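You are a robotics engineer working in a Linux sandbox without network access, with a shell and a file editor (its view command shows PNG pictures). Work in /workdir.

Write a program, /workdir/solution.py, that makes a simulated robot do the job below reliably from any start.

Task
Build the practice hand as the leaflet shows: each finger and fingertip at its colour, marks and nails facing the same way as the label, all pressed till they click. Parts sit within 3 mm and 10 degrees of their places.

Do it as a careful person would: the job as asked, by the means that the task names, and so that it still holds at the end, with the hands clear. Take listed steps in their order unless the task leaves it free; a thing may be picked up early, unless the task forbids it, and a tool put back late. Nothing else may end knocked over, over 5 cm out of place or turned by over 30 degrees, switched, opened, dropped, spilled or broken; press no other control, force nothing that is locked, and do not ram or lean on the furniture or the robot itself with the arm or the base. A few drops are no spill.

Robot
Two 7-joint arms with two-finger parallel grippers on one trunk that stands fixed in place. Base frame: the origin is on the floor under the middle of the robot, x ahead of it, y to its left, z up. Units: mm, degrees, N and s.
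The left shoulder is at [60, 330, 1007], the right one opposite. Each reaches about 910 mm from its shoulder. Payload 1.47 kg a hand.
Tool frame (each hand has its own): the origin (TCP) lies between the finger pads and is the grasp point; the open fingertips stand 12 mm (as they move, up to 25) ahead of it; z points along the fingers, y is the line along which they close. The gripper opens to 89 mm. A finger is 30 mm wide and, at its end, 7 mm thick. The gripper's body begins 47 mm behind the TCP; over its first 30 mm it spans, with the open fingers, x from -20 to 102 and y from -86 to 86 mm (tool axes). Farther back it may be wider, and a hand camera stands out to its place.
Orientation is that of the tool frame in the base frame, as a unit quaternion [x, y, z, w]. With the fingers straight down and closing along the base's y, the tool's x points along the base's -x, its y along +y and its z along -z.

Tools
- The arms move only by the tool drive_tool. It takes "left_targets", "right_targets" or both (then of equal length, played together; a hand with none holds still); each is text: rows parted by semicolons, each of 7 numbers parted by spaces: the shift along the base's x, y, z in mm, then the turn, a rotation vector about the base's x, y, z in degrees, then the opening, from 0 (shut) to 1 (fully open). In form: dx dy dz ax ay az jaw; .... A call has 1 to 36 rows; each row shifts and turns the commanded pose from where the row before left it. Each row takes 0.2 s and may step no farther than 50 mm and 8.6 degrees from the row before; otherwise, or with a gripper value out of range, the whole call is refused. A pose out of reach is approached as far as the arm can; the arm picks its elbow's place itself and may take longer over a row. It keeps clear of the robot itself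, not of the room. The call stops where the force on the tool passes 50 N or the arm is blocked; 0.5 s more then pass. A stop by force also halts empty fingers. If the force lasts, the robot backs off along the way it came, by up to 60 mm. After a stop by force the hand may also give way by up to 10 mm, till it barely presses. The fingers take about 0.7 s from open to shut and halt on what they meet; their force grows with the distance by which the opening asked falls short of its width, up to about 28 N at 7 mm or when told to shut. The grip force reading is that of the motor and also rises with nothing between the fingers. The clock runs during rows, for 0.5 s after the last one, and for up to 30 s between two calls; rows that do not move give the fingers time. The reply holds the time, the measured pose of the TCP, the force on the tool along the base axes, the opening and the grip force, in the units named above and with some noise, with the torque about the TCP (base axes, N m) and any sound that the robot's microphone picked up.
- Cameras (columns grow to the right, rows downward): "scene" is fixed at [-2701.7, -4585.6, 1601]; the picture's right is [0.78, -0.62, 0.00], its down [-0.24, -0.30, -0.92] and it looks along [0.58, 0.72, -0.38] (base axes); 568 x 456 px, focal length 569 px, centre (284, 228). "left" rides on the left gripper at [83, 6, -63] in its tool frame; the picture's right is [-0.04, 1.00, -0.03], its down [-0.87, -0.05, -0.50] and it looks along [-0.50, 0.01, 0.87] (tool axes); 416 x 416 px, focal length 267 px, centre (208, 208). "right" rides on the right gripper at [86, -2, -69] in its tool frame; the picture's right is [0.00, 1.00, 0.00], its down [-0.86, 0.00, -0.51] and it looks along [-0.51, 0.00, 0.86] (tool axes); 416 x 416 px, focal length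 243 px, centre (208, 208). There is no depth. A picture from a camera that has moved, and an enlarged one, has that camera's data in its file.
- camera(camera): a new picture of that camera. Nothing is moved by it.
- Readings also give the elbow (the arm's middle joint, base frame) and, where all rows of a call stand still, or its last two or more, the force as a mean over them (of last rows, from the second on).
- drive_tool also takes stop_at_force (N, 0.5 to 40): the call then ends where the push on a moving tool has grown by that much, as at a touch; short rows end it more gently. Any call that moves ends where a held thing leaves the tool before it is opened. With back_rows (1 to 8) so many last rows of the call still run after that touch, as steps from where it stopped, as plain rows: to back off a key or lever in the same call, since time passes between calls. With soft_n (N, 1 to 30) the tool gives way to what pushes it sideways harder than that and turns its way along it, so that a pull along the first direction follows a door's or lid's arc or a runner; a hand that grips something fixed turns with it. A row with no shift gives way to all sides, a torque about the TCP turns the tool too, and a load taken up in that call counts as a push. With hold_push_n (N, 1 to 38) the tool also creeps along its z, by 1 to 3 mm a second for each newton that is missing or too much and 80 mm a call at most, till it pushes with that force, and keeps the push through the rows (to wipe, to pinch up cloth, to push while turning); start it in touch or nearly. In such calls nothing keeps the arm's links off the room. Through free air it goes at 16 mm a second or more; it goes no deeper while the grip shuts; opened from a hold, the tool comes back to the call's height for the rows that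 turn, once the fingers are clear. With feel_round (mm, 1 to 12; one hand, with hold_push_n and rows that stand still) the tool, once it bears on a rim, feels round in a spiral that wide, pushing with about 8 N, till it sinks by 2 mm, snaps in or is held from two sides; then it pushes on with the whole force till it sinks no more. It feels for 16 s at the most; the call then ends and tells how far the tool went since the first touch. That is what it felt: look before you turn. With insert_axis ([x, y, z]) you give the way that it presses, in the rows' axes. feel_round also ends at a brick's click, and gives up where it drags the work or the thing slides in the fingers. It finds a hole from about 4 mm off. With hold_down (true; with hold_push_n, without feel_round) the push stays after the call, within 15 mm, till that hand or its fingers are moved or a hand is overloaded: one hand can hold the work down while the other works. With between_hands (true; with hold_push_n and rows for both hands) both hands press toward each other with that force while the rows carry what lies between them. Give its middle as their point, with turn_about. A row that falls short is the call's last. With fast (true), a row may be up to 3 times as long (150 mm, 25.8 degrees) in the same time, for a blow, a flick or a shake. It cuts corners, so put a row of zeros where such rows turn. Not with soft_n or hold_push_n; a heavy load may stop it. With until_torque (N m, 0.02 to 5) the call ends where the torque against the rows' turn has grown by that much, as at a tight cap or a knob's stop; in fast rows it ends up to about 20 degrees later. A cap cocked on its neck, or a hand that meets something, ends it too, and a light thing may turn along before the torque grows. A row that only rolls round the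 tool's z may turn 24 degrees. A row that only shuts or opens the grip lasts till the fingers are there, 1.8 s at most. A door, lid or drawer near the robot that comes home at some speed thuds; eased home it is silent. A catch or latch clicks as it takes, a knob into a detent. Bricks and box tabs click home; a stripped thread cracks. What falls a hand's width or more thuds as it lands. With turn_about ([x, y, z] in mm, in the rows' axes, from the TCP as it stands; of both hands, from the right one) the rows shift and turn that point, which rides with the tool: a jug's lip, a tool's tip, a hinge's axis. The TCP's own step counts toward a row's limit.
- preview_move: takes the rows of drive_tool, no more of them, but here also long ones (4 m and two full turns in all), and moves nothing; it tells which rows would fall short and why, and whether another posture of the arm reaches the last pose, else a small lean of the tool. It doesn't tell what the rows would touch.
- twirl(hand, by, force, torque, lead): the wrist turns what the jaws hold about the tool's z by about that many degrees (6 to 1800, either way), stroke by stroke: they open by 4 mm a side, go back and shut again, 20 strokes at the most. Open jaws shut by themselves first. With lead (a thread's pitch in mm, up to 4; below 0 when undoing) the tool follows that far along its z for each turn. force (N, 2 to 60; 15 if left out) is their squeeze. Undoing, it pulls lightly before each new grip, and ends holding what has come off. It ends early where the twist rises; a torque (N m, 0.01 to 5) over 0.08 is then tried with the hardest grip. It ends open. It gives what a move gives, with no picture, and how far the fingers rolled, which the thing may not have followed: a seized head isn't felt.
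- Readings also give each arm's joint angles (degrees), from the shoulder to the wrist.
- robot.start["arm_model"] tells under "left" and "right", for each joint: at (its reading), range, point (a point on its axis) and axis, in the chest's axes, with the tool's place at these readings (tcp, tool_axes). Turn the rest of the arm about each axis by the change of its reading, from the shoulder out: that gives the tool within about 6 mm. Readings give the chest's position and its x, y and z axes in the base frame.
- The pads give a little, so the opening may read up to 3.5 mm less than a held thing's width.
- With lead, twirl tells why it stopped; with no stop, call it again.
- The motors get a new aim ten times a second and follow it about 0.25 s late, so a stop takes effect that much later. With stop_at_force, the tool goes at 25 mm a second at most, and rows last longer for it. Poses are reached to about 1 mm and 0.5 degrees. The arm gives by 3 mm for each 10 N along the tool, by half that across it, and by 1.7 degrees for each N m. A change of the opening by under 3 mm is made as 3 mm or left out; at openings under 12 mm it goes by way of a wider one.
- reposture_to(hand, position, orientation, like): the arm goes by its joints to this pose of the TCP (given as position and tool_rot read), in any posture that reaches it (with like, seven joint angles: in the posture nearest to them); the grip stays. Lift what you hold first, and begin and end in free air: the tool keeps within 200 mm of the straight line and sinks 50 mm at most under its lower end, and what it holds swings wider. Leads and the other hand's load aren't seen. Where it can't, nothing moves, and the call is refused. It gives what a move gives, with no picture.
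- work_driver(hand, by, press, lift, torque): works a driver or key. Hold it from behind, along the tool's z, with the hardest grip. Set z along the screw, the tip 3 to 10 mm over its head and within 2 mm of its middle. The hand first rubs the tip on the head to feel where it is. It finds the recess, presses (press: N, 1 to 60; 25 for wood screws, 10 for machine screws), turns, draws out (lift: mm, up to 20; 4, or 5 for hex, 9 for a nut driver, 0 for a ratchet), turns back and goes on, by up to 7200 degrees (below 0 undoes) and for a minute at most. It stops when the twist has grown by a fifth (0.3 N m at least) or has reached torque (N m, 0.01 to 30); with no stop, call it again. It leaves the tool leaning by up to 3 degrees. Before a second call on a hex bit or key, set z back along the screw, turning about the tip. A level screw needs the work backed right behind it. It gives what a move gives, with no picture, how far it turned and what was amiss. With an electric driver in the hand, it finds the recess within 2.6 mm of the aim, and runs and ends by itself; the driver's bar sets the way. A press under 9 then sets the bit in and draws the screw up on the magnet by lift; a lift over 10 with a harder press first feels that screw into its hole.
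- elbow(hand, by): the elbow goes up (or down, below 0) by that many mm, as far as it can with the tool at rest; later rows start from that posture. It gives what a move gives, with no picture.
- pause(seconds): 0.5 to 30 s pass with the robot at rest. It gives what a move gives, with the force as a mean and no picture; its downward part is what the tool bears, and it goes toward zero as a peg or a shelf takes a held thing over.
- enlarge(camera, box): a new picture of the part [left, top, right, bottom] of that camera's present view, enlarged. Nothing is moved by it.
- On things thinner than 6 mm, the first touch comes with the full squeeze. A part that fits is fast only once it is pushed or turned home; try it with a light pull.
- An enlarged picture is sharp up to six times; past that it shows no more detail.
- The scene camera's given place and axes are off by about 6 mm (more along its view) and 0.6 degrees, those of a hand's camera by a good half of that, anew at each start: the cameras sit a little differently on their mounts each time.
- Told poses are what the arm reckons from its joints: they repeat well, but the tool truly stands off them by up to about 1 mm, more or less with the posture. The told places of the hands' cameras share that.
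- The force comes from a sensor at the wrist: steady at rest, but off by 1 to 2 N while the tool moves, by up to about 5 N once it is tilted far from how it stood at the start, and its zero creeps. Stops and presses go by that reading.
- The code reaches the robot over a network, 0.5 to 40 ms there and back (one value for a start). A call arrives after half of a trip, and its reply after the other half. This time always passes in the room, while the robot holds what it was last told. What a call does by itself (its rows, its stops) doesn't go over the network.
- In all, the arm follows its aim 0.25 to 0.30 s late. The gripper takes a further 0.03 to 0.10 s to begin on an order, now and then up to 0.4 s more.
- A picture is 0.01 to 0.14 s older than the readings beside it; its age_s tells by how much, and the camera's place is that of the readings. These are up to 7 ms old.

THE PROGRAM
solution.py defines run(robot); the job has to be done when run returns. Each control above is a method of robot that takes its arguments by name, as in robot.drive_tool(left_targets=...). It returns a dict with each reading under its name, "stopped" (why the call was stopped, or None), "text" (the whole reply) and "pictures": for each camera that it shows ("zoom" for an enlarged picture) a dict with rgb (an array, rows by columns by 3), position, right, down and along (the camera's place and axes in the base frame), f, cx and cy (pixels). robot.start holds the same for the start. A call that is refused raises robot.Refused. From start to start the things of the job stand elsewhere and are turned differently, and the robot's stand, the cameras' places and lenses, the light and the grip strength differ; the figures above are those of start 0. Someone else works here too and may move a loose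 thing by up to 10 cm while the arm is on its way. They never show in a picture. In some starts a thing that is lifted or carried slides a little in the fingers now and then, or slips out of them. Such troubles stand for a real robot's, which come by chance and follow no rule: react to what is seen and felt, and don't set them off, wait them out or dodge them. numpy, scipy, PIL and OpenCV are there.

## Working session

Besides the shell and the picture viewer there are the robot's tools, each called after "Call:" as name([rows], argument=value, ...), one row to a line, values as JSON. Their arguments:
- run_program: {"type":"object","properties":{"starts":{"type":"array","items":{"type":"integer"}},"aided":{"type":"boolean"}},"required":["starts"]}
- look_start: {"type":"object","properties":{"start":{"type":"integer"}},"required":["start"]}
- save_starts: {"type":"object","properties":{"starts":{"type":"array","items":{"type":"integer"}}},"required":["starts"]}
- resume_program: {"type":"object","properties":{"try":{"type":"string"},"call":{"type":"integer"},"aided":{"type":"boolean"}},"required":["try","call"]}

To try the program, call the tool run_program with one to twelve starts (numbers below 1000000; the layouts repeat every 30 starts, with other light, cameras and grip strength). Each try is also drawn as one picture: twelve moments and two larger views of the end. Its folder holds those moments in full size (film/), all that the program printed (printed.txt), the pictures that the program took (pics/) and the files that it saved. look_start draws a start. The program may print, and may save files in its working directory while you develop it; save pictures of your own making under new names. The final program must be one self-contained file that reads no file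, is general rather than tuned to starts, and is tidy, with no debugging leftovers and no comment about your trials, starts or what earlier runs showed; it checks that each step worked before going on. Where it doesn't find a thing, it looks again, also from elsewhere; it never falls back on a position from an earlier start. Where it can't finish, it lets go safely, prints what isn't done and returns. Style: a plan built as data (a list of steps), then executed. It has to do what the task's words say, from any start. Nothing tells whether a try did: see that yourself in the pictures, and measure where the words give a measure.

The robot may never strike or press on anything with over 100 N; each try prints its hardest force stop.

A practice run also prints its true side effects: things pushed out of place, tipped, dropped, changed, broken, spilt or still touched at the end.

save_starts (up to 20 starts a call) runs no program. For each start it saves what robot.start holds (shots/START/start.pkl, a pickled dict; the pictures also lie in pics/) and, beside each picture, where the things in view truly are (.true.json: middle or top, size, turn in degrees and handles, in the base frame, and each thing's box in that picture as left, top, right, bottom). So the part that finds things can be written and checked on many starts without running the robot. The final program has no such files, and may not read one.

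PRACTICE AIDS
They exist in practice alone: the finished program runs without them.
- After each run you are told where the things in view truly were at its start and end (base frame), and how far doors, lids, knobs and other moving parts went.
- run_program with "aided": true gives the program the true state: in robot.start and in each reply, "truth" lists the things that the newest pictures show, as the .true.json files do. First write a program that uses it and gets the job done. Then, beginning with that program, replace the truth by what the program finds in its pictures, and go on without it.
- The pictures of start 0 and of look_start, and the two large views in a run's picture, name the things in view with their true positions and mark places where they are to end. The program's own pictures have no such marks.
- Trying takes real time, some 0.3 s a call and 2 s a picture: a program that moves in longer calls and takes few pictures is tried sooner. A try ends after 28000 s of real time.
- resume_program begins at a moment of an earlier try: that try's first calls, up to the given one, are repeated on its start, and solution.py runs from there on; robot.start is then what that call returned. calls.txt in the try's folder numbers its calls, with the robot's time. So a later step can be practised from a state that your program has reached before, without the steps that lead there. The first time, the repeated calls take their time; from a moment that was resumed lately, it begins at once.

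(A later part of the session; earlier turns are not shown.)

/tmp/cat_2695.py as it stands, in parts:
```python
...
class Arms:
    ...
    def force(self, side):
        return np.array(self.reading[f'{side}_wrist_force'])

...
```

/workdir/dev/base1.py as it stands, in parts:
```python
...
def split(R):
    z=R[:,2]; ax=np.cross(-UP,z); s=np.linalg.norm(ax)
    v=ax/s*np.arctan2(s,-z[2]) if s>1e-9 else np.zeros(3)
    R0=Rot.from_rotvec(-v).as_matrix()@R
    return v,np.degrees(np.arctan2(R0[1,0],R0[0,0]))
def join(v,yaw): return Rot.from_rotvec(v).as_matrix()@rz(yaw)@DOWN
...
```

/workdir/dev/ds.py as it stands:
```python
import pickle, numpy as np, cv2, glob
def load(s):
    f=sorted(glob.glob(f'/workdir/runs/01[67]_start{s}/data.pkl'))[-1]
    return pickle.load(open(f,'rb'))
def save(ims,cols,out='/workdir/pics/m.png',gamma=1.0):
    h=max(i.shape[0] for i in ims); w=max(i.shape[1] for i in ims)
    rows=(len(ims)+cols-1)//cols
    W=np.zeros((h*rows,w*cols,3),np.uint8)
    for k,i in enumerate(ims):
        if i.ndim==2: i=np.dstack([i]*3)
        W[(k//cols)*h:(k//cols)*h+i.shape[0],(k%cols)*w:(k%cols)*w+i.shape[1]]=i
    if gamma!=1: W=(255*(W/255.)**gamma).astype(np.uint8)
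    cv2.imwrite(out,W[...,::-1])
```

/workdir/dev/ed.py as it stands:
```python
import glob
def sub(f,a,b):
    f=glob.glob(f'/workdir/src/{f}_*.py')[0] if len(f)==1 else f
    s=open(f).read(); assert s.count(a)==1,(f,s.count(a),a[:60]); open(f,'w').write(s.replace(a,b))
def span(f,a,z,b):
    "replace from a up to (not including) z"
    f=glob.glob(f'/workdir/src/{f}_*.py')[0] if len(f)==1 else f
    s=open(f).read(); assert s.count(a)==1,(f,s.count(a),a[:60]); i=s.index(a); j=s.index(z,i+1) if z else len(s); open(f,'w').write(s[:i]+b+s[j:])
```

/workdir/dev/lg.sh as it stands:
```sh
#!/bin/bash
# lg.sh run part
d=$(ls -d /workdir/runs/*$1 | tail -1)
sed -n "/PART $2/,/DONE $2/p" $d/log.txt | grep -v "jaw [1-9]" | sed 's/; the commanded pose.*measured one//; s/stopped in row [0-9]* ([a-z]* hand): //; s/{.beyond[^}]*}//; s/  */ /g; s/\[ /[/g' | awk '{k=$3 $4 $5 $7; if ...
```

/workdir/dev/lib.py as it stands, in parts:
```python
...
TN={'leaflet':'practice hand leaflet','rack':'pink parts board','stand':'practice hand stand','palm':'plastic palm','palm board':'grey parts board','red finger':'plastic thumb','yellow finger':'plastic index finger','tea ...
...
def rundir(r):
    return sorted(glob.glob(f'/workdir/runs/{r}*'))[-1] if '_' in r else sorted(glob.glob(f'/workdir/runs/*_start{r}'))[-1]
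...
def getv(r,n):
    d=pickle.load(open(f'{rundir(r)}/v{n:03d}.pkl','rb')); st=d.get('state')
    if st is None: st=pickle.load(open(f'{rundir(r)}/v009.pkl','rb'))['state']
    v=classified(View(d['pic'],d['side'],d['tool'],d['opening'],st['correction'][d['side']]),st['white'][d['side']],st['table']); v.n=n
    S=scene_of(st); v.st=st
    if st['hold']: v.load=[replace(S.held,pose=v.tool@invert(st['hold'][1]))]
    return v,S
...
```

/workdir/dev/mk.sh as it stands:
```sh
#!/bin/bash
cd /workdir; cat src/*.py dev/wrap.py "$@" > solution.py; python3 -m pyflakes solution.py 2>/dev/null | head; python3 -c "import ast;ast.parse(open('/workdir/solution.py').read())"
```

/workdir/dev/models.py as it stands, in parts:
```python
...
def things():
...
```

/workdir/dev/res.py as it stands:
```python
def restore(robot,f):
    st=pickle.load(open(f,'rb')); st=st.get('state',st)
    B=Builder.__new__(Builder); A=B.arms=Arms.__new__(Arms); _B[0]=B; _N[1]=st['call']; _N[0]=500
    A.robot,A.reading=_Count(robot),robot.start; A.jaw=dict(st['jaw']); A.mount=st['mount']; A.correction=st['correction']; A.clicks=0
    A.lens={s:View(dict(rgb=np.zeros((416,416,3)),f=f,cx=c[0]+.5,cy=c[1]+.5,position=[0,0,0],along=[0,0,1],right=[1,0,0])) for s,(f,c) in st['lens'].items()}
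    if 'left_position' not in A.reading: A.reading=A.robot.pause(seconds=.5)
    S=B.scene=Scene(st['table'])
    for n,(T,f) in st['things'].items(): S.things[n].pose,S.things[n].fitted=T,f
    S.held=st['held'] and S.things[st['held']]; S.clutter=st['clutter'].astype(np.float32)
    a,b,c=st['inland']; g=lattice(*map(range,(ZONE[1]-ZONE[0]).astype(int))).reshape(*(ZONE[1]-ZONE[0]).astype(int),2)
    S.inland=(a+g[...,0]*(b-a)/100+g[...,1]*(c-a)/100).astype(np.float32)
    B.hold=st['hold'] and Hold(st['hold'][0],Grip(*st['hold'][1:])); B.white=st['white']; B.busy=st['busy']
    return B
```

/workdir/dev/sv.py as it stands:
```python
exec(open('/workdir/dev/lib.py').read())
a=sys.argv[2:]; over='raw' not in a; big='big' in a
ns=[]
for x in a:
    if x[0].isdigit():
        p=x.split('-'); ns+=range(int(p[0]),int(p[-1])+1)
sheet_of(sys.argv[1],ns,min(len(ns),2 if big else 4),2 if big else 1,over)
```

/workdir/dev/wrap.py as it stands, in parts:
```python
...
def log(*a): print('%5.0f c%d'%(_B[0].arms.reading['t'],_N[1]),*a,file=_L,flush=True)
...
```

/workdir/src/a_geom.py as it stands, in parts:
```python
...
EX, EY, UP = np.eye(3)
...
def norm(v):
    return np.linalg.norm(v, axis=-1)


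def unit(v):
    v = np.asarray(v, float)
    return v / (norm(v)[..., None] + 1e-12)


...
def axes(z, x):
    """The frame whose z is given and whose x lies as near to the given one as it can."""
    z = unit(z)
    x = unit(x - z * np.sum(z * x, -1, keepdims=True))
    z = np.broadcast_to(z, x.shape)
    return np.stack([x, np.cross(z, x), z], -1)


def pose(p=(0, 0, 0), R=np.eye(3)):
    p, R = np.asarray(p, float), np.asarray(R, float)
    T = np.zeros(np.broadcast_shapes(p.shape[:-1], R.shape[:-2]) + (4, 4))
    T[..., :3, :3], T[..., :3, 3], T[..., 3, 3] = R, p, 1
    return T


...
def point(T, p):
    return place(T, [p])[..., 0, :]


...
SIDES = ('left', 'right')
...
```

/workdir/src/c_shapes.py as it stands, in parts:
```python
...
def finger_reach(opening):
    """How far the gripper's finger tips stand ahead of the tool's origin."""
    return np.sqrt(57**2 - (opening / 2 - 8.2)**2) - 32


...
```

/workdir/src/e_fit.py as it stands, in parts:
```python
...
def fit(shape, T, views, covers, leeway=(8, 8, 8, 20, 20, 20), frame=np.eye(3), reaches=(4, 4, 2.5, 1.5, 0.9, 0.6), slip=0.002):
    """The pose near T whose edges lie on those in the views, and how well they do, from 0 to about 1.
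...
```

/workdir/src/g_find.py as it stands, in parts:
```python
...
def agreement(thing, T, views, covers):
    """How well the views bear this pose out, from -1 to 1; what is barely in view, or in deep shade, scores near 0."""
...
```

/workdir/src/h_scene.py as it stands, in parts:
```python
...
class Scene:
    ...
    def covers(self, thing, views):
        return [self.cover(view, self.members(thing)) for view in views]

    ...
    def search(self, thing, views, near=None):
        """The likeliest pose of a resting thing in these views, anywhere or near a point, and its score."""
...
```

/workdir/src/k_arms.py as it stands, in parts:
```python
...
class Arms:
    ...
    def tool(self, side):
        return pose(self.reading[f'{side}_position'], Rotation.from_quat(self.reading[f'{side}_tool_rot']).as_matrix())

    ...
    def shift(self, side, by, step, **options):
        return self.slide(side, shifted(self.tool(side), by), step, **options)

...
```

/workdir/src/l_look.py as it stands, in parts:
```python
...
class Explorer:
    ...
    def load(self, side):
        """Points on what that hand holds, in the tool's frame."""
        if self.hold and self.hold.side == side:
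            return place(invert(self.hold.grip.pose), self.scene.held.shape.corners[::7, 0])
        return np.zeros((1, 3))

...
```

```bash
cd /workdir && dev/lg.sh 026_start60 "teal tip"; dev/lg.sh 026_start41 "yellow finger" | head -24
```

```text
995 c400 PART teal tip
995 c400 grip right w17 lean 59 twist 55 padend [6.4 0.7 4.5] total 8.5
1011 c404 see v102 teal tip 0.77 d[0.5 0.3 -0.9] r[0.8 -1.5 3. ] err[0 1 -1]
1011 c404 grip right w17 lean 61 twist 55 padend [6.5 0.4 4.5] total 8.6
1020 c407 feel -0.6 off [0.2 0.1 -0.6] F [1.3 2.8 -0.3]
1022 c409 jaw 0 -> 16.8 F [1.4 3. -0.4]
1022 c410 inhand v103 0.56 d[-0.1 0.4 0.4] r[0.4 0.3 1.9] err[0 1 -2]
1026 c412 next spot [583.7 105.2 763.6] z[-50 -87 0] yaw-30 lean 60 twist 19 cam high
1033 c414 inhand v104 0.53 d[0.1 -0. 0. ] r[-0.2 0.1 0.2] err[0 2 -1]
1038 c415 feel 0.3 off [0.5 0. 0.3] F [1.9 3.3 -0.3]
1040 c417 grip right w17 lean 60 twist 21 padend [6.5 0.4 4.5] total 8.6
1046 c419 see v105 teal tip 0.74 d[-0.1 -0.4 -0.2] r[0.2 1. 1.4] err[0 1 -1]
1046 c419 grip right w17 lean 59 twist 21 padend [6.5 0.2 4.5] total 8.5
1056 c422 feel -0.5 off [0.4 -0.1 -0.5] F [2. 3.2 -0.2]
1059 c424 jaw 0 -> 16.8 F [2. 3.2 -1. ]
1059 c425 inhand v106 0.54 d[0.2 0.8 0.1] r[-0.1 -0.7 -0.1] err[0 1 -1]
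1063 c427 next spot [583.7 105.2 763.6] z[-50 -87 0] yaw-30 lean 59 twist 21 cam high
1068 c429 inhand v107 0.54 d[0.2 0. 0. ] r[-0.2 -0.5 0.1] err[0 1 -1]
1072 c430 feel 0.1 off [1. 0.1 0.1] F [2. 2.9 -0.3]
1075 c432 grip right w17 lean 60 twist 21 padend [6.5 0.2 4.5] total 8.6
1081 c434 see v108 teal tip 0.73 d[0.1 -0.6 -0.9] r[0.3 0.4 0. ] err[0 1 -1]
1092 c437 feel -0.6 off [0.3 0.2 -0.6] F [2.1 3.2 -0.5]
1094 c439 jaw 0 -> 16.8 F [2. 3.2 -1.1]
1094 c440 inhand v109 0.53 d[0.2 0.3 0.3] r[0. -0.8 -0. ] err[0 2 -2]
1098 c442 next spot [583.7 105.2 763.6] z[-50 -87 0] yaw-30 lean 59 twist 21 cam high
1104 c444 inhand v110 0.55 d[0. -0.1 -0. ] r[-0.3 0.3 0.2] err[1 1 -1]
1108 c445 feel 0.3 off [0.7 -0.1 0.3] F [1.9 3.1 -0.8]
1110 c447 grip right w17 lean 60 twist 21 padend [6.5 0.2 4.5] total 8.6
1116 c449 see v111 teal tip 0.73 d[-0.3 -0.7 -0.5] r[0.1 1.6 0.1] err[0 1 -1]
1116 c449 grip right w17 lean 58 twist 21 padend [6.5 0.2 4.5] total 8.5
1126 c452 feel -0.4 off [0.1 0. -0.4] F [1.6 2.7 -0.4]
1128 c454 jaw 0 -> 16.8 F [1.6 3.1 -1.1]
1128 c455 inhand v112 0.55 d[0.3 0.5 0.6] r[0.2 -1.3 -0. ] err[0 1 -1]
1132 c457 next spot [583.7 105.2 763.6] z[-50 -87 0] yaw-30 lean 59 twist 21 cam high
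1138 c459 inhand v113 0.54 d[0. 0. 0.] r[-0. -0. -0.] err[0 1 -1]
1142 c460 feel 0.2 off [0.6 0.2 0.2] F [1.8 3.1 -0.8]
1144 c462 grip right w17 lean 60 twist 21 padend [6.5 0.2 4.5] total 8.6
1150 c464 see v114 teal tip 0.75 d[0.3 -1.1 -1.1] r[-0.6 -0.1 0.4] err[1 1 -1]
1159 c467 feel -0.8 off [0.1 0.5 -0.8] F [1.6 3. -0.6]
1162 c469 jaw 0 -> 16.8 F [1.8 3.2 -1.1]
1162 c470 inhand v115 0.56 d[0.1 0.5 0.5] r[0.3 -0.4 -1. ] err[0 2 -1]
1166 c472 next spot [583.7 105.2 763.6] z[-50 -87 0] yaw-30 lean 60 twist 22 cam high
1172 c474 inhand v116 0.59 d[-0.1 -0. -0. ] r[-0.1 0.4 0.1] err[0 2 -1]
1176 c475 feel 0.1 off [0.4 0.4 0.1] F [1.9 3.1 -0.6]
1179 c477 grip right w17 lean 60 twist 21 padend [6.5 0.2 4.5] total 8.6
1184 c479 see v117 teal tip 0.73 d[-0.1 0. -0.7] r[0.4 0.4 -1.3] err[0 1 -1]
1195 c482 feel -0.6 off [0.3 0.3 -0.6] F [1.7 2.9 -0.7]
1198 c484 jaw 0 -> 16.8 F [2. 3.1 -0.9]
1198 c485 inhand v118 0.57 d[0. 0.7 0.3] r[0. -0.3 0.4] err[0 1 -1]
1201 c487 next spot [583.7 105.2 763.6] z[-50 -87 0] yaw-30 lean 60 twist 21 cam high
1207 c489 inhand v119 0.56 d[0.2 0. -0. ] r[-0.2 -0.3 0.1] err[0 1 -2]
1212 c490 feel 0.1 off [0.2 -0.2 0.1] F [2. 3.1 -0.5]
1214 c492 grip right w17 lean 60 twist 21 padend [6.5 0.3 4.5] total 8.6
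1220 c494 see v120 teal tip 0.75 d[0.2 -0.4 -0.4] r[0.4 0.2 0.7] err[0 1 -1]
1230 c497 feel -0.5 off [0.3 -0.4 -0.5] F [1.9 2.9 -0.4]
1233 c499 jaw 0 -> 16.8 F [2. 2.9 -1.1]
1233 c500 inhand v121 0.55 d[0.1 1.1 0.4] r[0.1 -0.5 -0.2] err[0 1 -1]
1237 c502 next spot [583.7 105.2 763.6] z[-50 -87 0] yaw-30 lean 60 twist 21 cam high
1243 c504 inhand v122 0.56 d[-0. 0.1 -0. ] r[-0.1 0.2 0.1] err[1 1 -1]
1247 c505 feel 0.0 off [0.4 0.6 0. ] F [2.2 3.1 -0.4]
1250 c507 grip right w17 lean 60 twist 21 padend [6.5 0.2 4.5] total 8.6
1256 c509 see v123 teal tip 0.75 d[-0.3 -0.2 -0.9] r[0.1 1.6 -0.5] err[0 0 -1]
1256 c509 grip right w17 lean 58 twist 21 padend [6.5 0.3 4.5] total 8.5
1265 c512 feel -0.7 off [0.3 0. -0.7] F [1.8 3.1 -0.3]
1268 c514 jaw 0 -> 16.8 F [1.9 3.2 -0.6]
1268 c515 inhand v124 0.58 d[0.4 0.6 0.2] r[0. -1.6 0.7] err[1 1 -1]
1272 c517 next spot [583.7 105.2 763.6] z[-50 -87 0] yaw-30 lean 59 twist 21 cam high
1278 c519 inhand v125 0.51 d[0.1 0. 0. ] r[-0. -0.1 0.1] err[1 1 -1]
1282 c520 feel 0.1 off [0.6 0.1 0.1] F [1.9 3. -0.7]
1284 c522 grip right w17 lean 60 twist 21 padend [6.5 0.3 4.5] total 8.6
1290 c524 see v126 teal tip 0.75 d[-0.2 -0.4 -0.9] r[-0.2 1.3 0.9] err[0 1 -1]
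1290 c524 grip right w17 lean 59 twist 21 padend [6.5 0.2 4.5] total 8.5
1299 c527 feel -0.5 off [-0.1 0.1 -0.5] F [2.1 3.1 -0.7]
1301 c529 jaw 0 -> 16.8 F [1.9 3.1 -1.1]
1301 c530 inhand v127 0.57 d[0.2 0.8 -0.1] r[-0.2 -0.7 -0.4] err[1 1 -1]
1305 c532 next spot [583.7 105.2 763.6] z[-50 -87 0] yaw-30 lean 60 twist 21 cam high
1311 c534 inhand v128 0.51 d[0.3 0.1 -0. ] r[-0. -0.5 0. ] err[0 1 -1]
1315 c535 feel 0.2 off [0. -0.8 0.2] F [2.2 3.4 -0.4]
1318 c537 grip right w17 lean 60 twist 21 padend [6.5 0.2 4.5] total 8.6
1324 c539 see v129 teal tip 0.73 d[0.3 -0.3 0. ] r[0.4 -0.4 -0.3] err[1 2 -1]
1334 c542 feel -0.6 off [1.1 -0. -0.6] F [2.1 3.2 -0.5]
1336 c544 jaw 0 -> 16.8 F [2.1 3. -1.1]
1336 c545 inhand v130 0.56 d[-0. 0.9 0.4] r[0.2 -0. -0.2] err[0 1 -1]
1340 c547 next spot [575. 90. 755.6] z[0 0 100] yaw150 lean 30 twist 111 cam low
1350 c549 inhand v131 0.35 d[0.1 -0.1 -0. ] r[-0.4 -0.2 0.1] err[1 -1 -2]
1352 c550 feel 9.4 off [0.5 0.4 9.4] F [1.1 0.7 0.8]
1355 c552 grip left w17 lean 0 twist -5 padend [8. 0. 1.5] total 0.9
1376 c556 see v132 teal tip 0.65 d[4.2 -0.9 0.1] r[0.2 0.5 -8.6] err[0 0 -1]
1376 c556 grip left w17 lean 1 twist 1 padend [0. 0. 1.5] total 0.9
1385 c559 feel -0.6 off [-0.2 -0.6 -0.6] F [-0.4 -0.7 1. ]
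1388 c561 jaw 0 -> 16.3 F [-0.5 -0.6 1. ]
1388 c562 inhand v133 0.60 d[-0.3 0.7 -0.1] r[-0.6 -0.4 0.7] err[-1 1 -1]
1390 c564 STOP None the held thing left the tool
1392 c564 push None the held thing left the tool moved [0.3 -0.4 24.9] 0.0deg F [-0.4 -0.7 0.6] op 0.0
1392 c564 SETBACK the teal tip is no longer in the grip
1394 c565 SETBACK the teal tip is no longer in the grip
1394 c565 HUNT teal tip [571. 92.4 843.4]
1406 c571 see v136 teal tip -0.37 REJECTED d[-0.5 3.9 -3. ] r[6.9 -13.5 172.4] err[-19 -50 5]
1406 c571 see v136 teal tip 0.76 d[22. -32.8 9.8] r[90.2 -6.1 -15.4] err[0 1 0]
1406 c571 grip left w17 lean 22 twist -121 padend [0. 1.1 19.6] total 15.2
1414 c573 see v137 teal tip 0.66 d[0.1 -0.1 0.4] r[-0.2 1.6 -2.1] err[0 2 0]
1422 c576 feel -2.0 off [0.3 -0.1 -2. ] F [-1. 0.2 1.1]
1425 c578 jaw 0 -> 16.1 F [-0.4 0. 0.6]
1425 c579 inhand v138 0.51 d[-0.2 -0.4 -0.3] r[-0.5 0.9 -3.8] err[0 2 0]
1429 c581 next spot [590.2 81.3 764.2] z[-87 50 0] yaw-120 lean 20 twist -5 cam low
1438 c583 inhand v139 0.62 d[-0. 1. 0.1] r[6.3 -0.7 -1.6] err[0 1 -1]
1442 c584 feel 0.6 off [0.8 -0.4 0.6] F [-0.2 -0.5 0.9]
1444 c586 grip right w17 lean 60 twist -70 padend [-1. 6.4 6.5] total 9.3
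1461 c589 see v140 teal tip 0.69 d[1. 0.6 -2.6] r[0.8 -0.1 -2.5] err[1 0 -1]
1461 c589 grip right w17 lean 61 twist -70 padend [-1.2 6.4 4.5] total 8.6
1470 c592 feel -1.4 off [-0.3 -0.2 -1.4] F [2.5 1.2 -0.1]
1473 c594 jaw 0 -> 16.3 F [2.4 1.2 -1.1]
1473 c595 inhand v141 0.60 d[0.2 -1. 0.4] r[-3.3 -0.7 0.9] err[1 0 -1]
1477 c597 next spot [575. 90. 755.6] z[0 0 100] yaw60 lean 27 twist 119 cam low
1487 c599 inhand v142 0.63 d[-0.1 0. 0. ] r[0. 0.3 -0. ] err[0 0 -1]
1491 c600 feel 3.4 off [0.2 0.3 3.4] F [1.6 1.2 0.5]
1494 c602 grip left w17 lean 0 twist -110 padend [0. 0. 1.5] total 0.9
1513 c606 see v143 teal tip 0.63 d[0.8 3.6 -0. ] r[0.4 0.8 0.5] err[0 2 -1]
1513 c606 grip left w17 lean 1 twist -109 padend [-7.7 2.1 6. ] total 0.9
1523 c609 feel None off [-0.2 -0.3 0.1] F [-0.7 -0.4 0.8]
1525 c611 jaw 0 -> 16.3 F [-0.8 -0.5 0.9]
1525 c612 inhand v144 0.48 d[0.1 0.4 0.1] r[-0.1 0.7 0.4] err[0 1 -1]
1529 c614 next home [628.9 208.8 951. ] z[0 0 100] yaw89 lean 1 twist -93 cam low
1535 c616 see v145 stand 0.56 d[0.3 -0.5 -0. ] r[0. -0. -0.1] 
1538 c618 inhand v146 0.62 d[-0.1 0.1 0. ] r[0.4 0.6 0.3] err[0 2 -1]
1538 c618 refine teal finger d[-0.1 0.2 -0.1] r[-0.2 -0. -0.4]
1543 c620 feel 7.4 off [0.2 -0.4 7.4] F [-0.4 -0.6 0.9]
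1546 c621 push 10 moved [-0.8 -0.8 -3.7] 1.5deg F [-1.4 -0.7 9.8] op 16.3
1546 c622 ! ['heard: snap']
1549 c622 push 16 moved [-0.1 0.1 -3.8] 0.3deg F [-2.9 -0.5 16.3] op 16.3
1553 c624 DONE teal tip
307 c113 PART yellow finger
307 c113 grip left w17 lean 0 twist -51 padend [-3.9 0.9 32.5] total 11.3
314 c115 see v39 yellow finger 0.75 d[-0. -0.1 0.2] r[-0.2 -0. 1.2] err[1 -1 -1]
324 c118 feel None off [0.1 -0.1 -0.6] F [0. -0.2 0.1]
326 c120 jaw 0 -> 17.2 F [0. 0. -0.1]
326 c121 inhand v40 0.64 d[-0.3 0. -0.4] r[0.2 0.2 0.2] err[0 -1 -1]
330 c123 next spot [661.7 275.3 759.2] z[-50 -87 0] yaw150 lean 0 twist 68 cam high
338 c125 inhand v41 0.63 d[-1.3 0.2 -0.3] r[-0.1 -0.1 0.3] err[0 -1 -2]
342 c126 feel -1.8 off [-0.4 -0. -1.8] F [0.1 -0.2 -0.1]
344 c128 grip right w17 lean 45 twist 16 padend [4. -1.1 28.1] total 7.5
363 c132 see v42 yellow finger 0.78 d[-0.1 0.2 -0.9] r[-0. 0. 1.1] err[0 0 0]
373 c135 feel None off [0.2 -0.4 -3. ] F [-0.8 -0.7 3.2]
376 c137 jaw 0 -> 16.8 F [0.4 0.4 0.5]
376 c138 inhand v43 0.62 d[0. -0.1 -0.1] r[0.3 -0.3 -0.2] err[1 0 0]
380 c140 next rack [620.7 9.2 768.5] z[0 0 100] yaw-70 lean 45 twist -116 cam low
389 c142 see v44 rack 0.48 d[0.2 -0.5 0.4] r[0. -0. -0.2] err[0 -1 -1]
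391 c144 inhand v45 0.51 d[-2.4 0.3 1. ] r[0.6 3.1 -1.4] err[1 -8 -1]
391 c144 refine rack d[0.1 -0. 0.1] r[0.1 0.1 0.2]
396 c146 feel 12.0 off [-0.1 -0. 12. ] F [0.3 0.3 0.3]
399 c147 push 6 moved [0.6 0.1 -0.2] 0.7deg F [-0.5 -0.6 5.9] op 16.4
416 c148 push 6 moved [5.5 -1.9 -1.9] 2.6deg F [-1.5 1.4 6.3] op 16.4
419 c149 push 6 moved [-0.8 -0.9 -0.1] 1.0deg F [-1. 0.2 5.8] op 16.4
421 c151 inhand v46 0.60 d[-3.2 -1.3 1.9] r[-1.9 5. 3. ] err[1 -8 0]
421 c151 refine rack d[-0. 0.1 -0.1] r[-0. -0.1 -0.1]
```

```bash
cd /workdir && python3 - <<'E'
import re,glob,numpy as np
for r in sorted(glob.glob('runs/026_*')):
    L=open(r+'/log.txt').read().splitlines()
    for i,l in enumerate(L):
        if 'PART' in l: part=l.split('PART ')[1]
        if ' next ' in l: nx=re.search(r'next (\w+).* z(\[.*?\]).*lean (\d+).*cam (\w+)',l).groups()
        if 'jaw 0' in l: t0=float(l.split()[0])
        if 'left the tool' in l and 'push' in l: print(r[-7:],part,'DROP',float(l.split()[0])-t0,l.split('moved')[1][:30])
        if ' inhand ' in l:
            a=[np.array(x.split(),float) for x in re.findall(r'(?: [dr]|err)\[(.*?)\]',l)]
            if np.linalg.norm(a[0])>3 or np.linalg.norm(a[1][:2])>5 or len(a)>2 and np.linalg.norm(a[2])>3: print(r[-7:],part,nx,' '.join(l.split()[1:]))
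E
python3 dev/sv.py 41 43-46
```

```text
start40 palm DROP 6.0  [-77.2 -12.5  -4.3] 27.9deg F
start40 teal tip DROP 9.0  [-0.5 72.1 -0.5] 19.4deg F [-
start40 pink tip ('home', '[  0   0 100]', '1', 'low') c682 inhand v159 0.53 d[ 0.2 0.8 -0.3] r[ 1.2 -0.7 -2.3] err[ 2 -2 -2]
start40 purple tip DROP 13.0  [ 40.8 228.4 -10.1] 154.3deg 
start41 yellow finger ('rack', '[  0   0 100]', '45', 'low') c144 inhand v45 0.51 d[-2.4 0.3 1. ] r[ 0.6 3.1 -1.4] err[ 1 -8 -1]
start41 yellow finger ('rack', '[  0   0 100]', '45', 'low') c151 inhand v46 0.60 d[-3.2 -1.3 1.9] r[-1.9 5. 3. ] err[ 1 -8 0]
start41 purple finger DROP 6.0  [-14.8  26.7  30.3] 28.1deg F
start41 red tip ('home', '[  0   0 100]', '0', 'low') c506 inhand v121 0.40 d[-1.6 -0.1 -0.1] r[1.4 5.1 1.1] err[0 0 1]
start45 palm ('spot', '[  0 100  -8]', '25', 'high') c217 inhand v64 0.71 d[-0. -3.3 2. ] r[-9.5 0. -0.9] err[ 1 0 -1]
start45 palm ('spot', '[  0 100  -7]', '25', 'high') c264 inhand v75 0.69 d[ 0.2 -7.4 3.6] r[-18.7 -0.5 -1.3] err[ 1 1 -1]
start45 palm DROP 6.0  [ -14.  -101.4   54.1] 43.4de
start45 palm ('spot', '[-50 -86  -8]', '10', 'high') c412 inhand v120 0.63 d[-0.8 -0.9 4.1] r[-1.8 0.5 -0.1] err[ 0 -2 0]
start45 palm ('spot', '[ 47  81 -34]', '9', 'high') c435 inhand v127 0.56 d[-0.1 -0.8 -0.6] r[-0.2 0.6 0.3] err[-1 -4 0]
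start49 palm ('spot', '[  0   0 100]', '60', 'high') c68 inhand v22 0.57 d[ 0.5 -0.2 0.2] r[-0.1 -0.1 0.1] err[ 1 -1 -3]
start60 palm ('home', '[  0  -1 100]', '10', 'high') c47 inhand v16 0.53 d[-0.3 0.3 0.6] r[ 0.3 0.4 -1.3] err[-1 3 -1]
start60 palm ('spot', '[50 87  3]', '30', 'low') c74 inhand v24 0.44 d[-3.4 0.3 -0.1] r[0.3 1.9 0.6] err[ 1 -1 -1]
start60 teal tip DROP 4.0  [ 0.3 -0.4 24.9] 0.0deg F [-0
start60 teal tip ('spot', '[-87  50   0]', '20', 'low') c583 inhand v139 0.62 d[-0. 1. 0.1] r[ 6.3 -0.7 -1.6] err[ 0 1 -1]
start60 yellow tip ('spot', '[  0   0 100]', '60', 'high') c639 inhand v150 0.45 d[ 0. -2.8 2.6] r[-10.2 -3.3 17.3] err[-1 0 2]
```

View /workdir/pics/m.png

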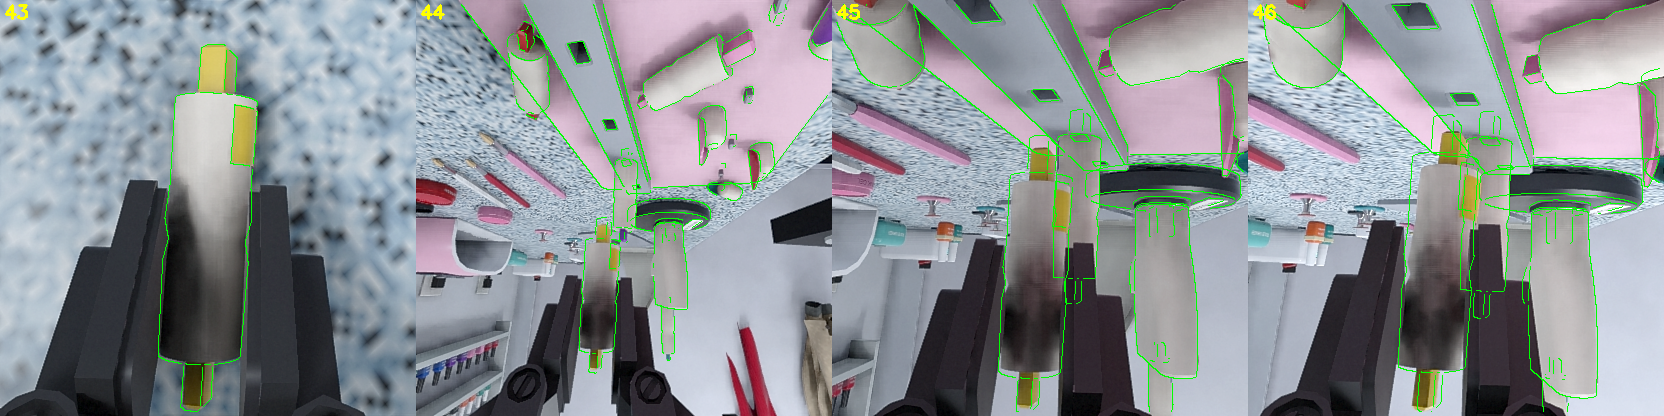

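```bash
cd /workdir && dev/lg.sh 026_start41 "yellow finger" | sed -n 25,34p; grep -B4 "shifted in" runs/026_start[46]0/log.txt | cut -d' ' -f2- | cut -c1-150; python3 - <<'E'
import pickle,numpy as np
np.set_printoptions(precision=1,suppress=True)
for n in (43,44,45,46):
    d=pickle.load(open(f'/workdir/runs/026_start41/v{n:03d}.pkl','rb')); t=d['truth']['plastic index finger']
    print(n,t,(np.linalg.inv(d['tool'])@np.append(t['centre'],1))[:3],d['tool'][:3,2])
E
```

```text
425 c153 feel 12.8 off [0.4 0.6 12.8] F [0.2 0.4 0.6]
429 c154 push 6 moved [0.8 -0.9 -0.7] 1.4deg F [0.5 -0.1 5. ] op 16.4
429 c155 STOP None it sank and bears again, or is held from two sides
437 c155 push 6 it sank and bears again, or is held from two sides moved [-2.8 -4.3 -11.9] 1.0deg F [-0.1 0.2 0.9] op 16.4
440 c156 push 6 moved [0.3 -0.6 -0.6] 1.3deg F [0.6 -0.1 5.1] op 16.4
450 c162 see v48 yellow finger 0.76 d[-1.2 -0.1 0.4] r[-0.1 0.1 -0.1] err[1 0 0]
450 c162 grip left w17 lean 0 twist 124 padend [-7.7 2.1 25.9] total 0.6
467 c166 see v49 yellow finger 0.65 d[-0.8 -0.9 -0.2] r[-0. -0.1 -1.3] err[0 0 0]
476 c169 feel None off [0.2 -0.1 -0.2] F [-0.3 0. 0. ]
478 c171 jaw 0 -> 17.2 F [-0.3 0. -0.1]
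1280 c514   jaw 0 -> 16.7 F [ 1.  -3.6  0.9]
1280 c515   inhand v126 0.59 d[-0.3  0.6  0.3] r[0.6 0.8 5.4] err[ 0  0 -2]
1284 c517  next spot [615.  -15.  767.8] z[  0   0 100] yaw180 lean 29 twist 147 cam low
1292 c519   inhand v127 0.55 d[-0.7 -0.   1.7] r[-0.6  1.9  9.7] err[ 0 -2 -1]
1292 c519 SETBACK it has shifted in the grip
--
 961 c386  next home [629.7 229.6 891.9] z[  0   0 100] yaw89 lean 1 twist -81 cam low
 969 c388   see v98 stand 0.52  d[2.2 0.9 0.3] r[-0.  -0.   0.2] 
 973 c390   inhand v99 0.56 d[-0.3 -0.  -0.3] r[ -0.1   0.7 -12.2] err[0 1 0]
 973 c390   refine palm d[-0.3  0.1  0.1] r[-0.   0.1 -0. ]
 973 c390 SETBACK it has shifted in the grip
--
1589 c634   jaw 0 -> 16.8 F [ 0.3  0.7 -0.1]
1589 c635   inhand v149 0.49 d[ 0.   0.4 -0. ] r[-0.6  0.3  1. ] err[ 0  1 -2]
1593 c637  next spot [710.  115.  755.6] z[  0   0 100] yaw-90 lean 60 twist 60 cam high
1602 c639   inhand v150 0.45 d[ 0.  -2.8  2.6] r[-10.2  -3.3  17.3] err[-1  0  2]
1602 c639 SETBACK it has shifted in the grip
43 {'name': 'plastic index finger', 'centre': [650.0, 256.0, 759.0], 'size': [18.0, 18.0, 71.0], 'yaw': 152.0, 'tilt': 90, 'foot_top_z': [748.0, 770.0]} [ 1.6 -0.6 30.2] [ 0.4  0.6 -0.7]
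44 {'name': 'plastic index finger', 'centre': [620.0, 18.0, 866.0], 'size': [18.0, 18.0, 71.0], 'yaw': -71.0, 'tilt': 3, 'foot_top_z': [830.0, 902.0]} [-5.8 -0.1 36.3] [-0.1  0.7 -0.7]
45 {'name': 'plastic index finger', 'centre': [619.0, 17.0, 820.0], 'size': [18.0, 18.0, 71.0], 'yaw': -72.0, 'tilt': 3, 'foot_top_z': [784.0, 856.0]} [-5.4  0.4 35.3] [-0.   0.7 -0.7]
46 {'name': 'plastic index finger', 'centre': [623.0, 13.0, 814.0], 'size': [18.0, 18.0, 71.0], 'yaw': -66.0, 'tilt': 6, 'foot_top_z': [778.0, 851.0]} [-7.4  1.1 35. ] [-0.1  0.7 -0.7]
```

```bash
cd /workdir && cat src/e_fit.py
```

```text
# ---------------------------------------------------------------- telling materials by their colour

# Each look: material, its mean (redness, blueness, log brightness) against the table top,
# the spreads of these three, and how redness and blueness go together.
LOOKS = [
    ('red', (1.05, 0.05, -0.7), (0.26, 0.08, 0.45), 0.1),
    ('yellow', (0.27, -0.62, -0.3), (0.08, 0.17, 0.45), 0.0),
    ('teal', (-0.6, -0.01, -0.55), (0.19, 0.06, 0.45), 0.1),
    ('purple', (0.42, 0.62, -0.7), (0.1, 0.17, 0.5), 0.7),
    ('pink', (0.49, 0.15, -0.05), (0.08, 0.055, 0.25), 0.5),
    ('pink', (0.6, 0.19, -0.7), (0.11, 0.08, 0.4), 0.5),
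    ('cream', (0.105, -0.09, 0.1), (0.04, 0.025, 0.3), 0.2),
    ('cream', (0.15, -0.085, -0.55), (0.08, 0.035, 0.35), 0.1),
    ('board', (0.25, 0.03, 0.05), (0.04, 0.027, 0.25), 0.3),
    ('board', (0.31, 0.055, -0.6), (0.05, 0.035, 0.3), 0.3),
    ('table', (0.01, 0.0, 0.0), (0.035, 0.022, 0.3), -0.5),
    ('table', (0.08, 0.02, -0.35), (0.06, 0.022, 0.3), 0.5),
    ('table', (0.01, 0.01, -1.2), (0.05, 0.035, 0.55), 0.0),
]


def tones(rgb):
    level = rgb.mean(-1)
    return np.stack([(rgb[..., 0] - rgb[..., 1]) / (level + 0.15), (rgb[..., 2] - rgb[..., 1]) / (level + 0.15),
                     np.log(level + 0.05)], -1)


def ramp(value, low, high):
    return np.clip((value - low) / (high - low), 0, 1)


def window(view, table, width):
    """A square of pixels about that wide on the table."""
    side = int(np.clip(width * view.f * np.clip(-1.15 * view.camera[2, 2], 0.35, 1) / (view.eye[2] - table), 5, 150)) | 1
    return np.ones((side, side), np.uint8)


def speckled(view, table):
    """From 0 to 1: how surely a pixel lies in the table's speckles and in no smooth patch."""
    grey, square = view.rgb.mean(2, dtype=np.float32), window(view, table, 9)
    if len(square) > 9:
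        return ramp(cv2.erode(cv2.morphologyEx(np.log(blur(grey, 0.8) + 25), cv2.MORPH_GRADIENT, square), square), 0.07, 0.17)
    # From afar the speckles are dots: unlike edges and lines, they curve the brightness both ways.
    xx, yy, xy = (cv2.Sobel(blur(np.sqrt(grey + 10), 0.7), -1, *order) for order in ((2, 0), (0, 2), (1, 1)))
    dots = ndimage.median_filter(cv2.dilate(abs(abs(xx + yy) - np.hypot(xx - yy, 2 * xy)), np.ones((2, 2))), 9)
    return ramp(dots / np.percentile(dots, 85), 0.3, 0.5)


def table_colour(views, table):
    pixels = [blur(view.rgb, 3)[cv2.erode(speckled(view, table), np.ones((15, 15))) > 0.9] for view in views]
    return np.median(np.concatenate(pixels), 0).astype(np.float32)


def classified(view, white, table):
    """The view, with each pixel's share of each material, from 0 to 255."""
    tone = tones(blur(view.rgb / white, 0.9))
    share = np.full(tone.shape[:2] + (len(MATERIALS),), 1e-9, np.float32)
    for material, mean, spread, link in LOOKS:
        a, b, level = np.moveaxis((tone - np.float32(mean)) / np.float32(spread), -1, 0)
        distance = (a**2 + b**2 - 2 * link * a * b) / (1 - link**2) + level**2
        share[..., MATERIALS.index(material)] += (1 + distance / 10)**-6.5 / (np.prod(spread) * np.sqrt(1 - link**2))
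    share /= share.sum(-1, keepdims=True)
    neutral, level, rough = share[..., MATERIALS.index('table')].copy(), tone[..., 2], speckled(view, table)
    rule = {'table': neutral * rough, 'grey': neutral * (1 - rough) * ramp(level, -1.0, -0.6),
            'black': ramp(level, -0.1, -1.0), 'white': (1 - share[..., :5].sum(-1)) * ramp(level, -0.3, 0.05),
            'hole': ramp(cv2.morphologyEx(level, cv2.MORPH_BLACKHAT, window(view, table, 22)), 0.15, 0.45)}
    for material, value in rule.items():
        share[..., MATERIALS.index(material)] = value
    view.share = (255 * share).astype(np.uint8)
    return view


def share_at(view, at, material):
    """How surely these pixels show that material. In deep shade it is as likely as not."""
    column, row = np.moveaxis(np.clip(np.rint(at), 0, view.size - 1).astype(int), -1, 0)
    return np.maximum(view.share[row, column, material], view.share[row, column, MATERIALS.index('black')] / 2) / 255


# ---------------------------------------------------------------- fitting a shape to its edges

def find_edges(view, edge, reach):
    """For each outline point: how far along its normal the picture has that edge, and how surely."""
    steps = np.arange(-reach - 4, reach + 5)
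    line = edge.at[:, None] + steps[:, None] * edge.normal[:, None]
    across = edge.normal[:, None, ::-1] * [1, -1]
    rgb = sum(sample(view.rgb, line + k * across).astype(np.float32) for k in (-2, -1, 0, 1, 2)) / 5
    strength = norm(ndimage.gaussian_filter1d(rgb, 0.8, axis=1, order=1))
    inner = share_at(view, line, edge.inner[:, None])
    outer = np.where(edge.outer[:, None] < 0, 1 - inner, share_at(view, line, edge.outer[:, None]))
    count = 2 * reach + 1
    inside, outside = (sum(share[:, k:k + count] for k in ks) / 3 for share, ks in ((inner, (0, 1, 2)), (outer, (6, 7, 8))))
    before, here, after = (strength[:, k:k + count] for k in (3, 4, 5))
    sure = (0.1 + inside) * (0.2 + outside) * here / (here + 6) * (here >= np.maximum(before, after))
    best = np.arange(len(sure)), (sure * (1 - 0.3 * (steps[4:-4] / reach)**2)).argmax(1)
    return best[1] - reach + vertex(before[best], here[best], after[best]).clip(-0.5, 0.5), sure[best]


def fit(shape, T, views, covers, leeway=(8, 8, 8, 20, 20, 20), frame=np.eye(3), reaches=(4, 4, 2.5, 1.5, 0.9, 0.6), slip=0.002):
    """The pose near T whose edges lie on those in the views, and how well they do, from 0 to about 1.

    The leeway tells how far T may be off, along and about the frame's axes. Each view may be off a little, too,
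    and more so along its line of sight, because the shape's size is not known exactly."""
    sights = [point(T, shape.middle) - view.eye for view in views]
    prior = 1 / np.append(leeway, [norm(sight) * np.array([slip, slip, 0.8 / shape.radius]) for sight in sights])**2
    total = np.zeros(len(prior))
    for reach in reaches:
        centre = point(T, shape.middle)
        rows, misses, sures, grains = [np.zeros((0, len(prior)))], [[]], [[]], [[]]
        for k, (view, cover) in enumerate(zip(views, covers)):
            own, sight = slice(6 + 3 * k, 9 + 3 * k), axes(sights[k], view.camera[:3, 0])
            edge = outline(view, shape, shifted(T, sight @ total[own]), cover)
            if len(edge.at) < 8:
                continue
            points = place(T, edge.points)
            grain = np.maximum((points - view.eye) @ view.camera[:3, 2], 20) / view.f
            miss, sure = find_edges(view, edge, int(np.clip(reach / grain.mean(), 2, 36)))
            slope = -np.sum(edge.normal * view.sightlines(edge.at)[:, :2], 1)
            push = np.column_stack([edge.normal, slope]) @ view.camera[:3, :3].T
            row = np.zeros((len(miss), len(prior)))
            row[:, :3], row[:, 3:6] = push @ frame, np.radians(np.cross(points - centre, push) @ frame)
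            row[:, own] = push @ sight
            rows.append(row), misses.append(miss * grain), grains.append(grain), sures.append(sure)
        rows, misses, sures, grains = (np.concatenate(values) for values in (rows, misses, sures, grains))
        step, weights = np.zeros(len(prior)), sures * 0.2 / (0.15**2 + (0.6 * grains)**2 + (0.1 * reach)**2)
        for tightness in (0.5, 1, 2, 3, 4):
            weighted = rows.T * weights / (1 + ((misses - rows @ step) / np.maximum(reach / tightness, grains))**2)
            step = np.linalg.solve(weighted @ rows + np.diag(prior), weighted @ misses - prior * total)
        total += step
        R = turn(frame @ step[3:6]) @ T[:3, :3]
        T = pose(centre + frame @ step[:3] - R @ shape.middle, R)
    return T, np.sum(sures / (1 + ((misses - rows @ step) / (grains + 0.2))**2)) / (len(sures) + 20)
```

```bash
cd /workdir && cat > dev/t_inh.py <<'E'
exec(open('/workdir/dev/lib.py').read())
import re
out=[]
for r in sys.argv[1:]:
    first=False
    for l in open(rundir(r)+'/log.txt'):
        if 'jaw 0' in l: first=True
        m=re.search(r'inhand v(\d+)',l)
        if not m: continue
        n=int(m.group(1)); v,S=getv(r,n); P=S.held
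        t=pickle.load(open(f'{rundir(r)}/v{n:03d}.pkl','rb'))['truth'].get(TN[P.name])
        if t is None: continue
        T0=v.load[0].pose; cov=S.covers(P,[v]); wide=3+P.shape.radius/18
        T,sup=fit(P.shape,T0,[v],cov,(20,20,1,8,8,15),axes(v.tool[:3,1],UP),(wide,wide/2,wide/3,1.2,.7))
        F=axes(point(T0,P.shape.middle)-v.eye,v.tool[:3,1]); c=np.array(t['centre'])
        out.append((r,n,P.name,first,(point(T0,P.shape.middle)-c)@F,(point(T,P.shape.middle)-c)@F,sup,agreement(P,T,[v],cov)))
        first=False
pickle.dump(out,open(f'/tmp/inh_{sys.argv[1]}.pkl','wb'))
E
export OMP_NUM_THREADS=1 OPENBLAS_NUM_THREADS=1; rm -f /tmp/inh_*; time (python3 dev/t_inh.py 026_start40 026_start41 026_start61 & python3 dev/t_inh.py 026_start60 026_start49 026_start45; wait); python3 - <<'E'
import pickle,glob,numpy as np
np.set_printoptions(precision=1,suppress=True,linewidth=200)
D=sum([pickle.load(open(f,'rb')) for f in glob.glob('/tmp/inh_*')],[])
for name in sorted({d[2] for d in D},key=lambda s:s[::-1]):
    print(name,np.array([d[5][2] for d in D if d[2]==name]))
E
```

```text
palm [ 1.5  0.9  0.2  0.3  2.5  1.5 -0.6  0.1 -0.4 -0.4 -0.7 -0.8 -0.6  0.3 -0.1  0.8 -0.8 -0.1 -0.8  0.2  0.6  1.8  1.5  0.9  0.3  0.4  1.7  0.4  1.1  0.   1.7 -0.9  0.5  0.6  1.2  0.5  0.4  1.8  2.
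  0.6  0.2  2.8  2.6  0.3 -0.   0.1  0.7  0.6  0.1 -0.2  0.9  0.2  0.7 -2.1  0.8  0.5  2.   0.   0.7  1.  -2.1  0.7  2.   1.3]
red tip [ 0.9  0.9  0.5  0.8  0.6  0.3  0.5  0.3  0.5  0.4  0.5  0.8  0.4 -3.5 -0.5  0.9  2.4  9.7 -2.3  1.8  3.4  2.5  6.6]
purple tip [-2.9 -0.2 -0.7 -0.4  0.4 -0.1  0.4 -0.3 -0.1  1.5  0.4  2.   1.   1.5  0.1  1.1 -7.3]
pink tip [ 1.5 -0.4  1.6  0.9  2.1  2.1]
teal tip [2.7 0.2 0.9 3.7 2.1 2.2 5.8 0.4 1.4 1.7 1.  1.3 0.6 1.  0.6 1.1 1.1 1.2 0.9 0.8 1.1 1.5 1.3 2.  1.3 1.6 0.9 1.8 0.7 1.4 0.8 1.9 1.3 0.7 0.2 0.  4.1 4.6]
yellow tip [ 1.2  0.9  1.2  1.2  1.  -1.1  2.1 -0.4 -0.5  0.5  1.5 -0.   0.8  0.7  0.1  0.2  3.8  3.7]
red finger [ 0.5  0.  -0.2  0.   0.6  1.1  0.7  0.4 -0.4  0.2  1.1  0.7  0.1  1.2  0.1 -0.2  0.1 -0.5  0.8  1.4  1.1  0.6 -0.5  0.9  1.2  1.9  1.6  2.2  0.7 -0.7 -0.2 -0. ]
purple finger [-0.1  1.3  0.3 -0.5  1.   0.9  0.  -0.1  1.3  0.5  1.1  2.3]
pink finger [ 0.1 -0.4  1.4  0.5 -0.1  0.8  0.   0.3  0.3  0.2  1.4  1.4  0.4 -0.5 -0.2 -0.  -0.   0.8  0.3  0.3]
teal finger [-0.2  1.  -0.  -0.7  1.2  1.2  0.9  0.5  0.4  2.1  0.9 -0.8  0.7  0.7]
yellow finger [-0.1  0.5  0.5  1.2  0.3  0.3  0.2  1.2  0.4  0.5  0.9  0.7  0.2  0.6 -0.3  0.3 -0.   0.2  0.3  1.6  1.8  0.3  0.4 -0.5  0.1 -0.   0.7]
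real	0m21.567s
user	0m41.504s
sys	0m0.734s
```

```bash
cd /workdir && python3 - <<'E'
exec(open('dev/ed.py').read())
sub('dev/res.py',"    S=B.scene=Scene","    A.aim={s:A.tool(s) for s in SIDES}; B.stand_drawn_by=np.zeros(3)\n    S=B.scene=Scene")
E
cat > /tmp/x.py <<'E'
def _run(robot):
    B=restore(robot,'/workdir/runs/026_start45/v014.pkl'); A=B.arms; s='left'; A.jaw[s]=0
    T=A.tool(s); c=B.scene.things['stand'].pose[:3,3]
    print(T[:3,3],T[:3,2],T[:3,0],c,B.scene.table, point(T,finger_reach(0)*UP))
    way=unit((c-point(T,25*UP))*[1,1,0])
    for k in range(10):
        r=A.shift(s,way*(12 if k==0 else 4),4,stop_at_force=25)
        print((A.tool(s)-T)[:3,3]@way, A.force(s),A.force(s)@way,bool(r))
    A.shift(s,-way*10,4)
E
dev/mk.sh dev/res.py /tmp/x.py
```

```text
(no output)
```

Call:
resume_program(try="026_start45", call=40, aided=true)

```text
start 45: the program ran to its end; ended at 149 s after 11 calls; force stops 0; side effects: ph foot is still touched; picture: runs/029_start45/film.png
truly, at the start (base frame, mm): practice hand stand middle [695.0, 114.0, 789.0], turned 165.0 degrees; plastic palm middle [644.0, 419.0, 789.0], turned -53.0 degrees; plastic thumb middle [779.0, -83.0, 775.0], turned 145.0 degrees; plastic index finger middle [720.0, -14.0, 781.0], turned -3.0 degrees; plastic long finger middle [703.0, -229.0, 813.0], turned 93.0 degrees; plastic ring finger middle [696.0, -79.0, 811.0], turned -87.0 degrees; plastic little finger middle [734.0, -159.0, 781.0], turned -140.0 degrees; red fingertip middle [617.0, -22.0, 780.0], turned 54.0 degrees; yellow fingertip middle [654.0, -204.0, 780.0], turned 62.0 degrees; teal fingertip middle [585.0, -130.0, 780.0], turned -83.0 degrees; purple fingertip middle [607.0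, -201.0, 790.0], turned 96.0 degrees; pink fingertip middle [631.0, -58.0, 780.0], turned 123.0 degrees; pink parts board middle [658.0, -131.0, 776.0], turned -87.0 degrees; grey parts board middle [690.0, 359.0, 775.0], turned -98.0 degrees
truly, at the end (base frame, mm): practice hand stand middle [674.0, 126.0, 789.0], turned 164.0 degrees; plastic palm middle [644.0, 419.0, 789.0], turned -53.0 degrees; plastic index finger middle [720.0, -14.0, 781.0], turned -3.0 degrees; plastic ring finger middle [696.0, -79.0, 811.0], turned -87.0 degrees; plastic little finger middle [734.0, -159.0, 781.0], turned -140.0 degrees; red fingertip middle [617.0, -22.0, 780.0], turned 54.0 degrees; teal fingertip middle [585.0, -130.0, 780.0], turned -83.0 degrees; pink fingertip middle [631.0, -58.0, 780.0], turned 123.0 degrees; gel brush middle [794.0, 24.0, 771.0], turned -85.0 degrees; gel brush middle [848.0, 44.0, 771.0], turned -93.0 degrees; gel brush middle [894.0, 57.0, 771.0], turned -92.0 degrees; practice nail middle [886.0, 221.0, 777.0], turned -103.0 degrees; pink gel pot middle [957.0, 157.0, 775.0], turned -48.0 degrees; red polish pot middle [957.0, 29.0, 775.0], turned -91.0 degrees; pink parts board middle [658.0, -131.0, 776.0], turned -87.0 degrees; grey parts board middle [690.0, 359.0, 775.0], turned -98.0 degrees
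truly, parts that move: acetone pump slides from 0 (shut) to 8 (open) mm: -0 at the start, -0 to -0 on the way, -0 at the end
[765.9  72.4 794.7] [ 0.2 -0.1 -1. ] [0.5 0.9 0. ] [696.4 113.5 767.5] 766.4739363010614 [769.9  70.9 770.7]
10.03026301383585 [ 4.6 -2.2 -1.1] -5.083445296029945 False
13.341691826933623 [ 5.6 -2.7 -0.3] -6.1994245569628745 False
16.666670974591913 [ 7.1 -4.   1. ] -8.148719621800698 False
20.784314922473545 [ 6.6 -3.8  1.5] -7.615759643464998 False
24.082193401010805 [ 7.9 -3.7  1.7] -8.691087900716315 False
28.869424905452213 [ 3.6 -2.4  4.5] -4.3178811649277415 False
31.99416683606438 [ 5.6 -3.6  4.4] -6.649958295316665 False
34.82269497508799 [ 8.4 -4.8  3.9] -9.674581617405805 False
37.82435966203669 [ 9.6 -5.2  4.5] -10.913638122002256 False
41.28596638791906 [ 8.9 -5.5  4.2] -10.457838117049166 False
real 13s cpu 0s
```

```bash
cd /workdir && cat > /tmp/x.py <<'E'
def _run(robot):
    B=restore(robot,'/workdir/runs/026_start45/v014.pkl'); A=B.arms; s='left'; A.jaw[s]=0
    T=A.tool(s); c=B.scene.things['stand'].pose[:3,3]
    way=unit((c-point(T,25*UP))*[1,1,0])
    r=A.shift(s,way*85+7*UP,4,stop_at_force=15)
    print((A.tool(s)-T)[:3,3], A.force(s),A.force(s)@way,bool(r))
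    A.shift(s,-way*10,4)
E
dev/mk.sh dev/res.py /tmp/x.py
```

```text
(no output)
```

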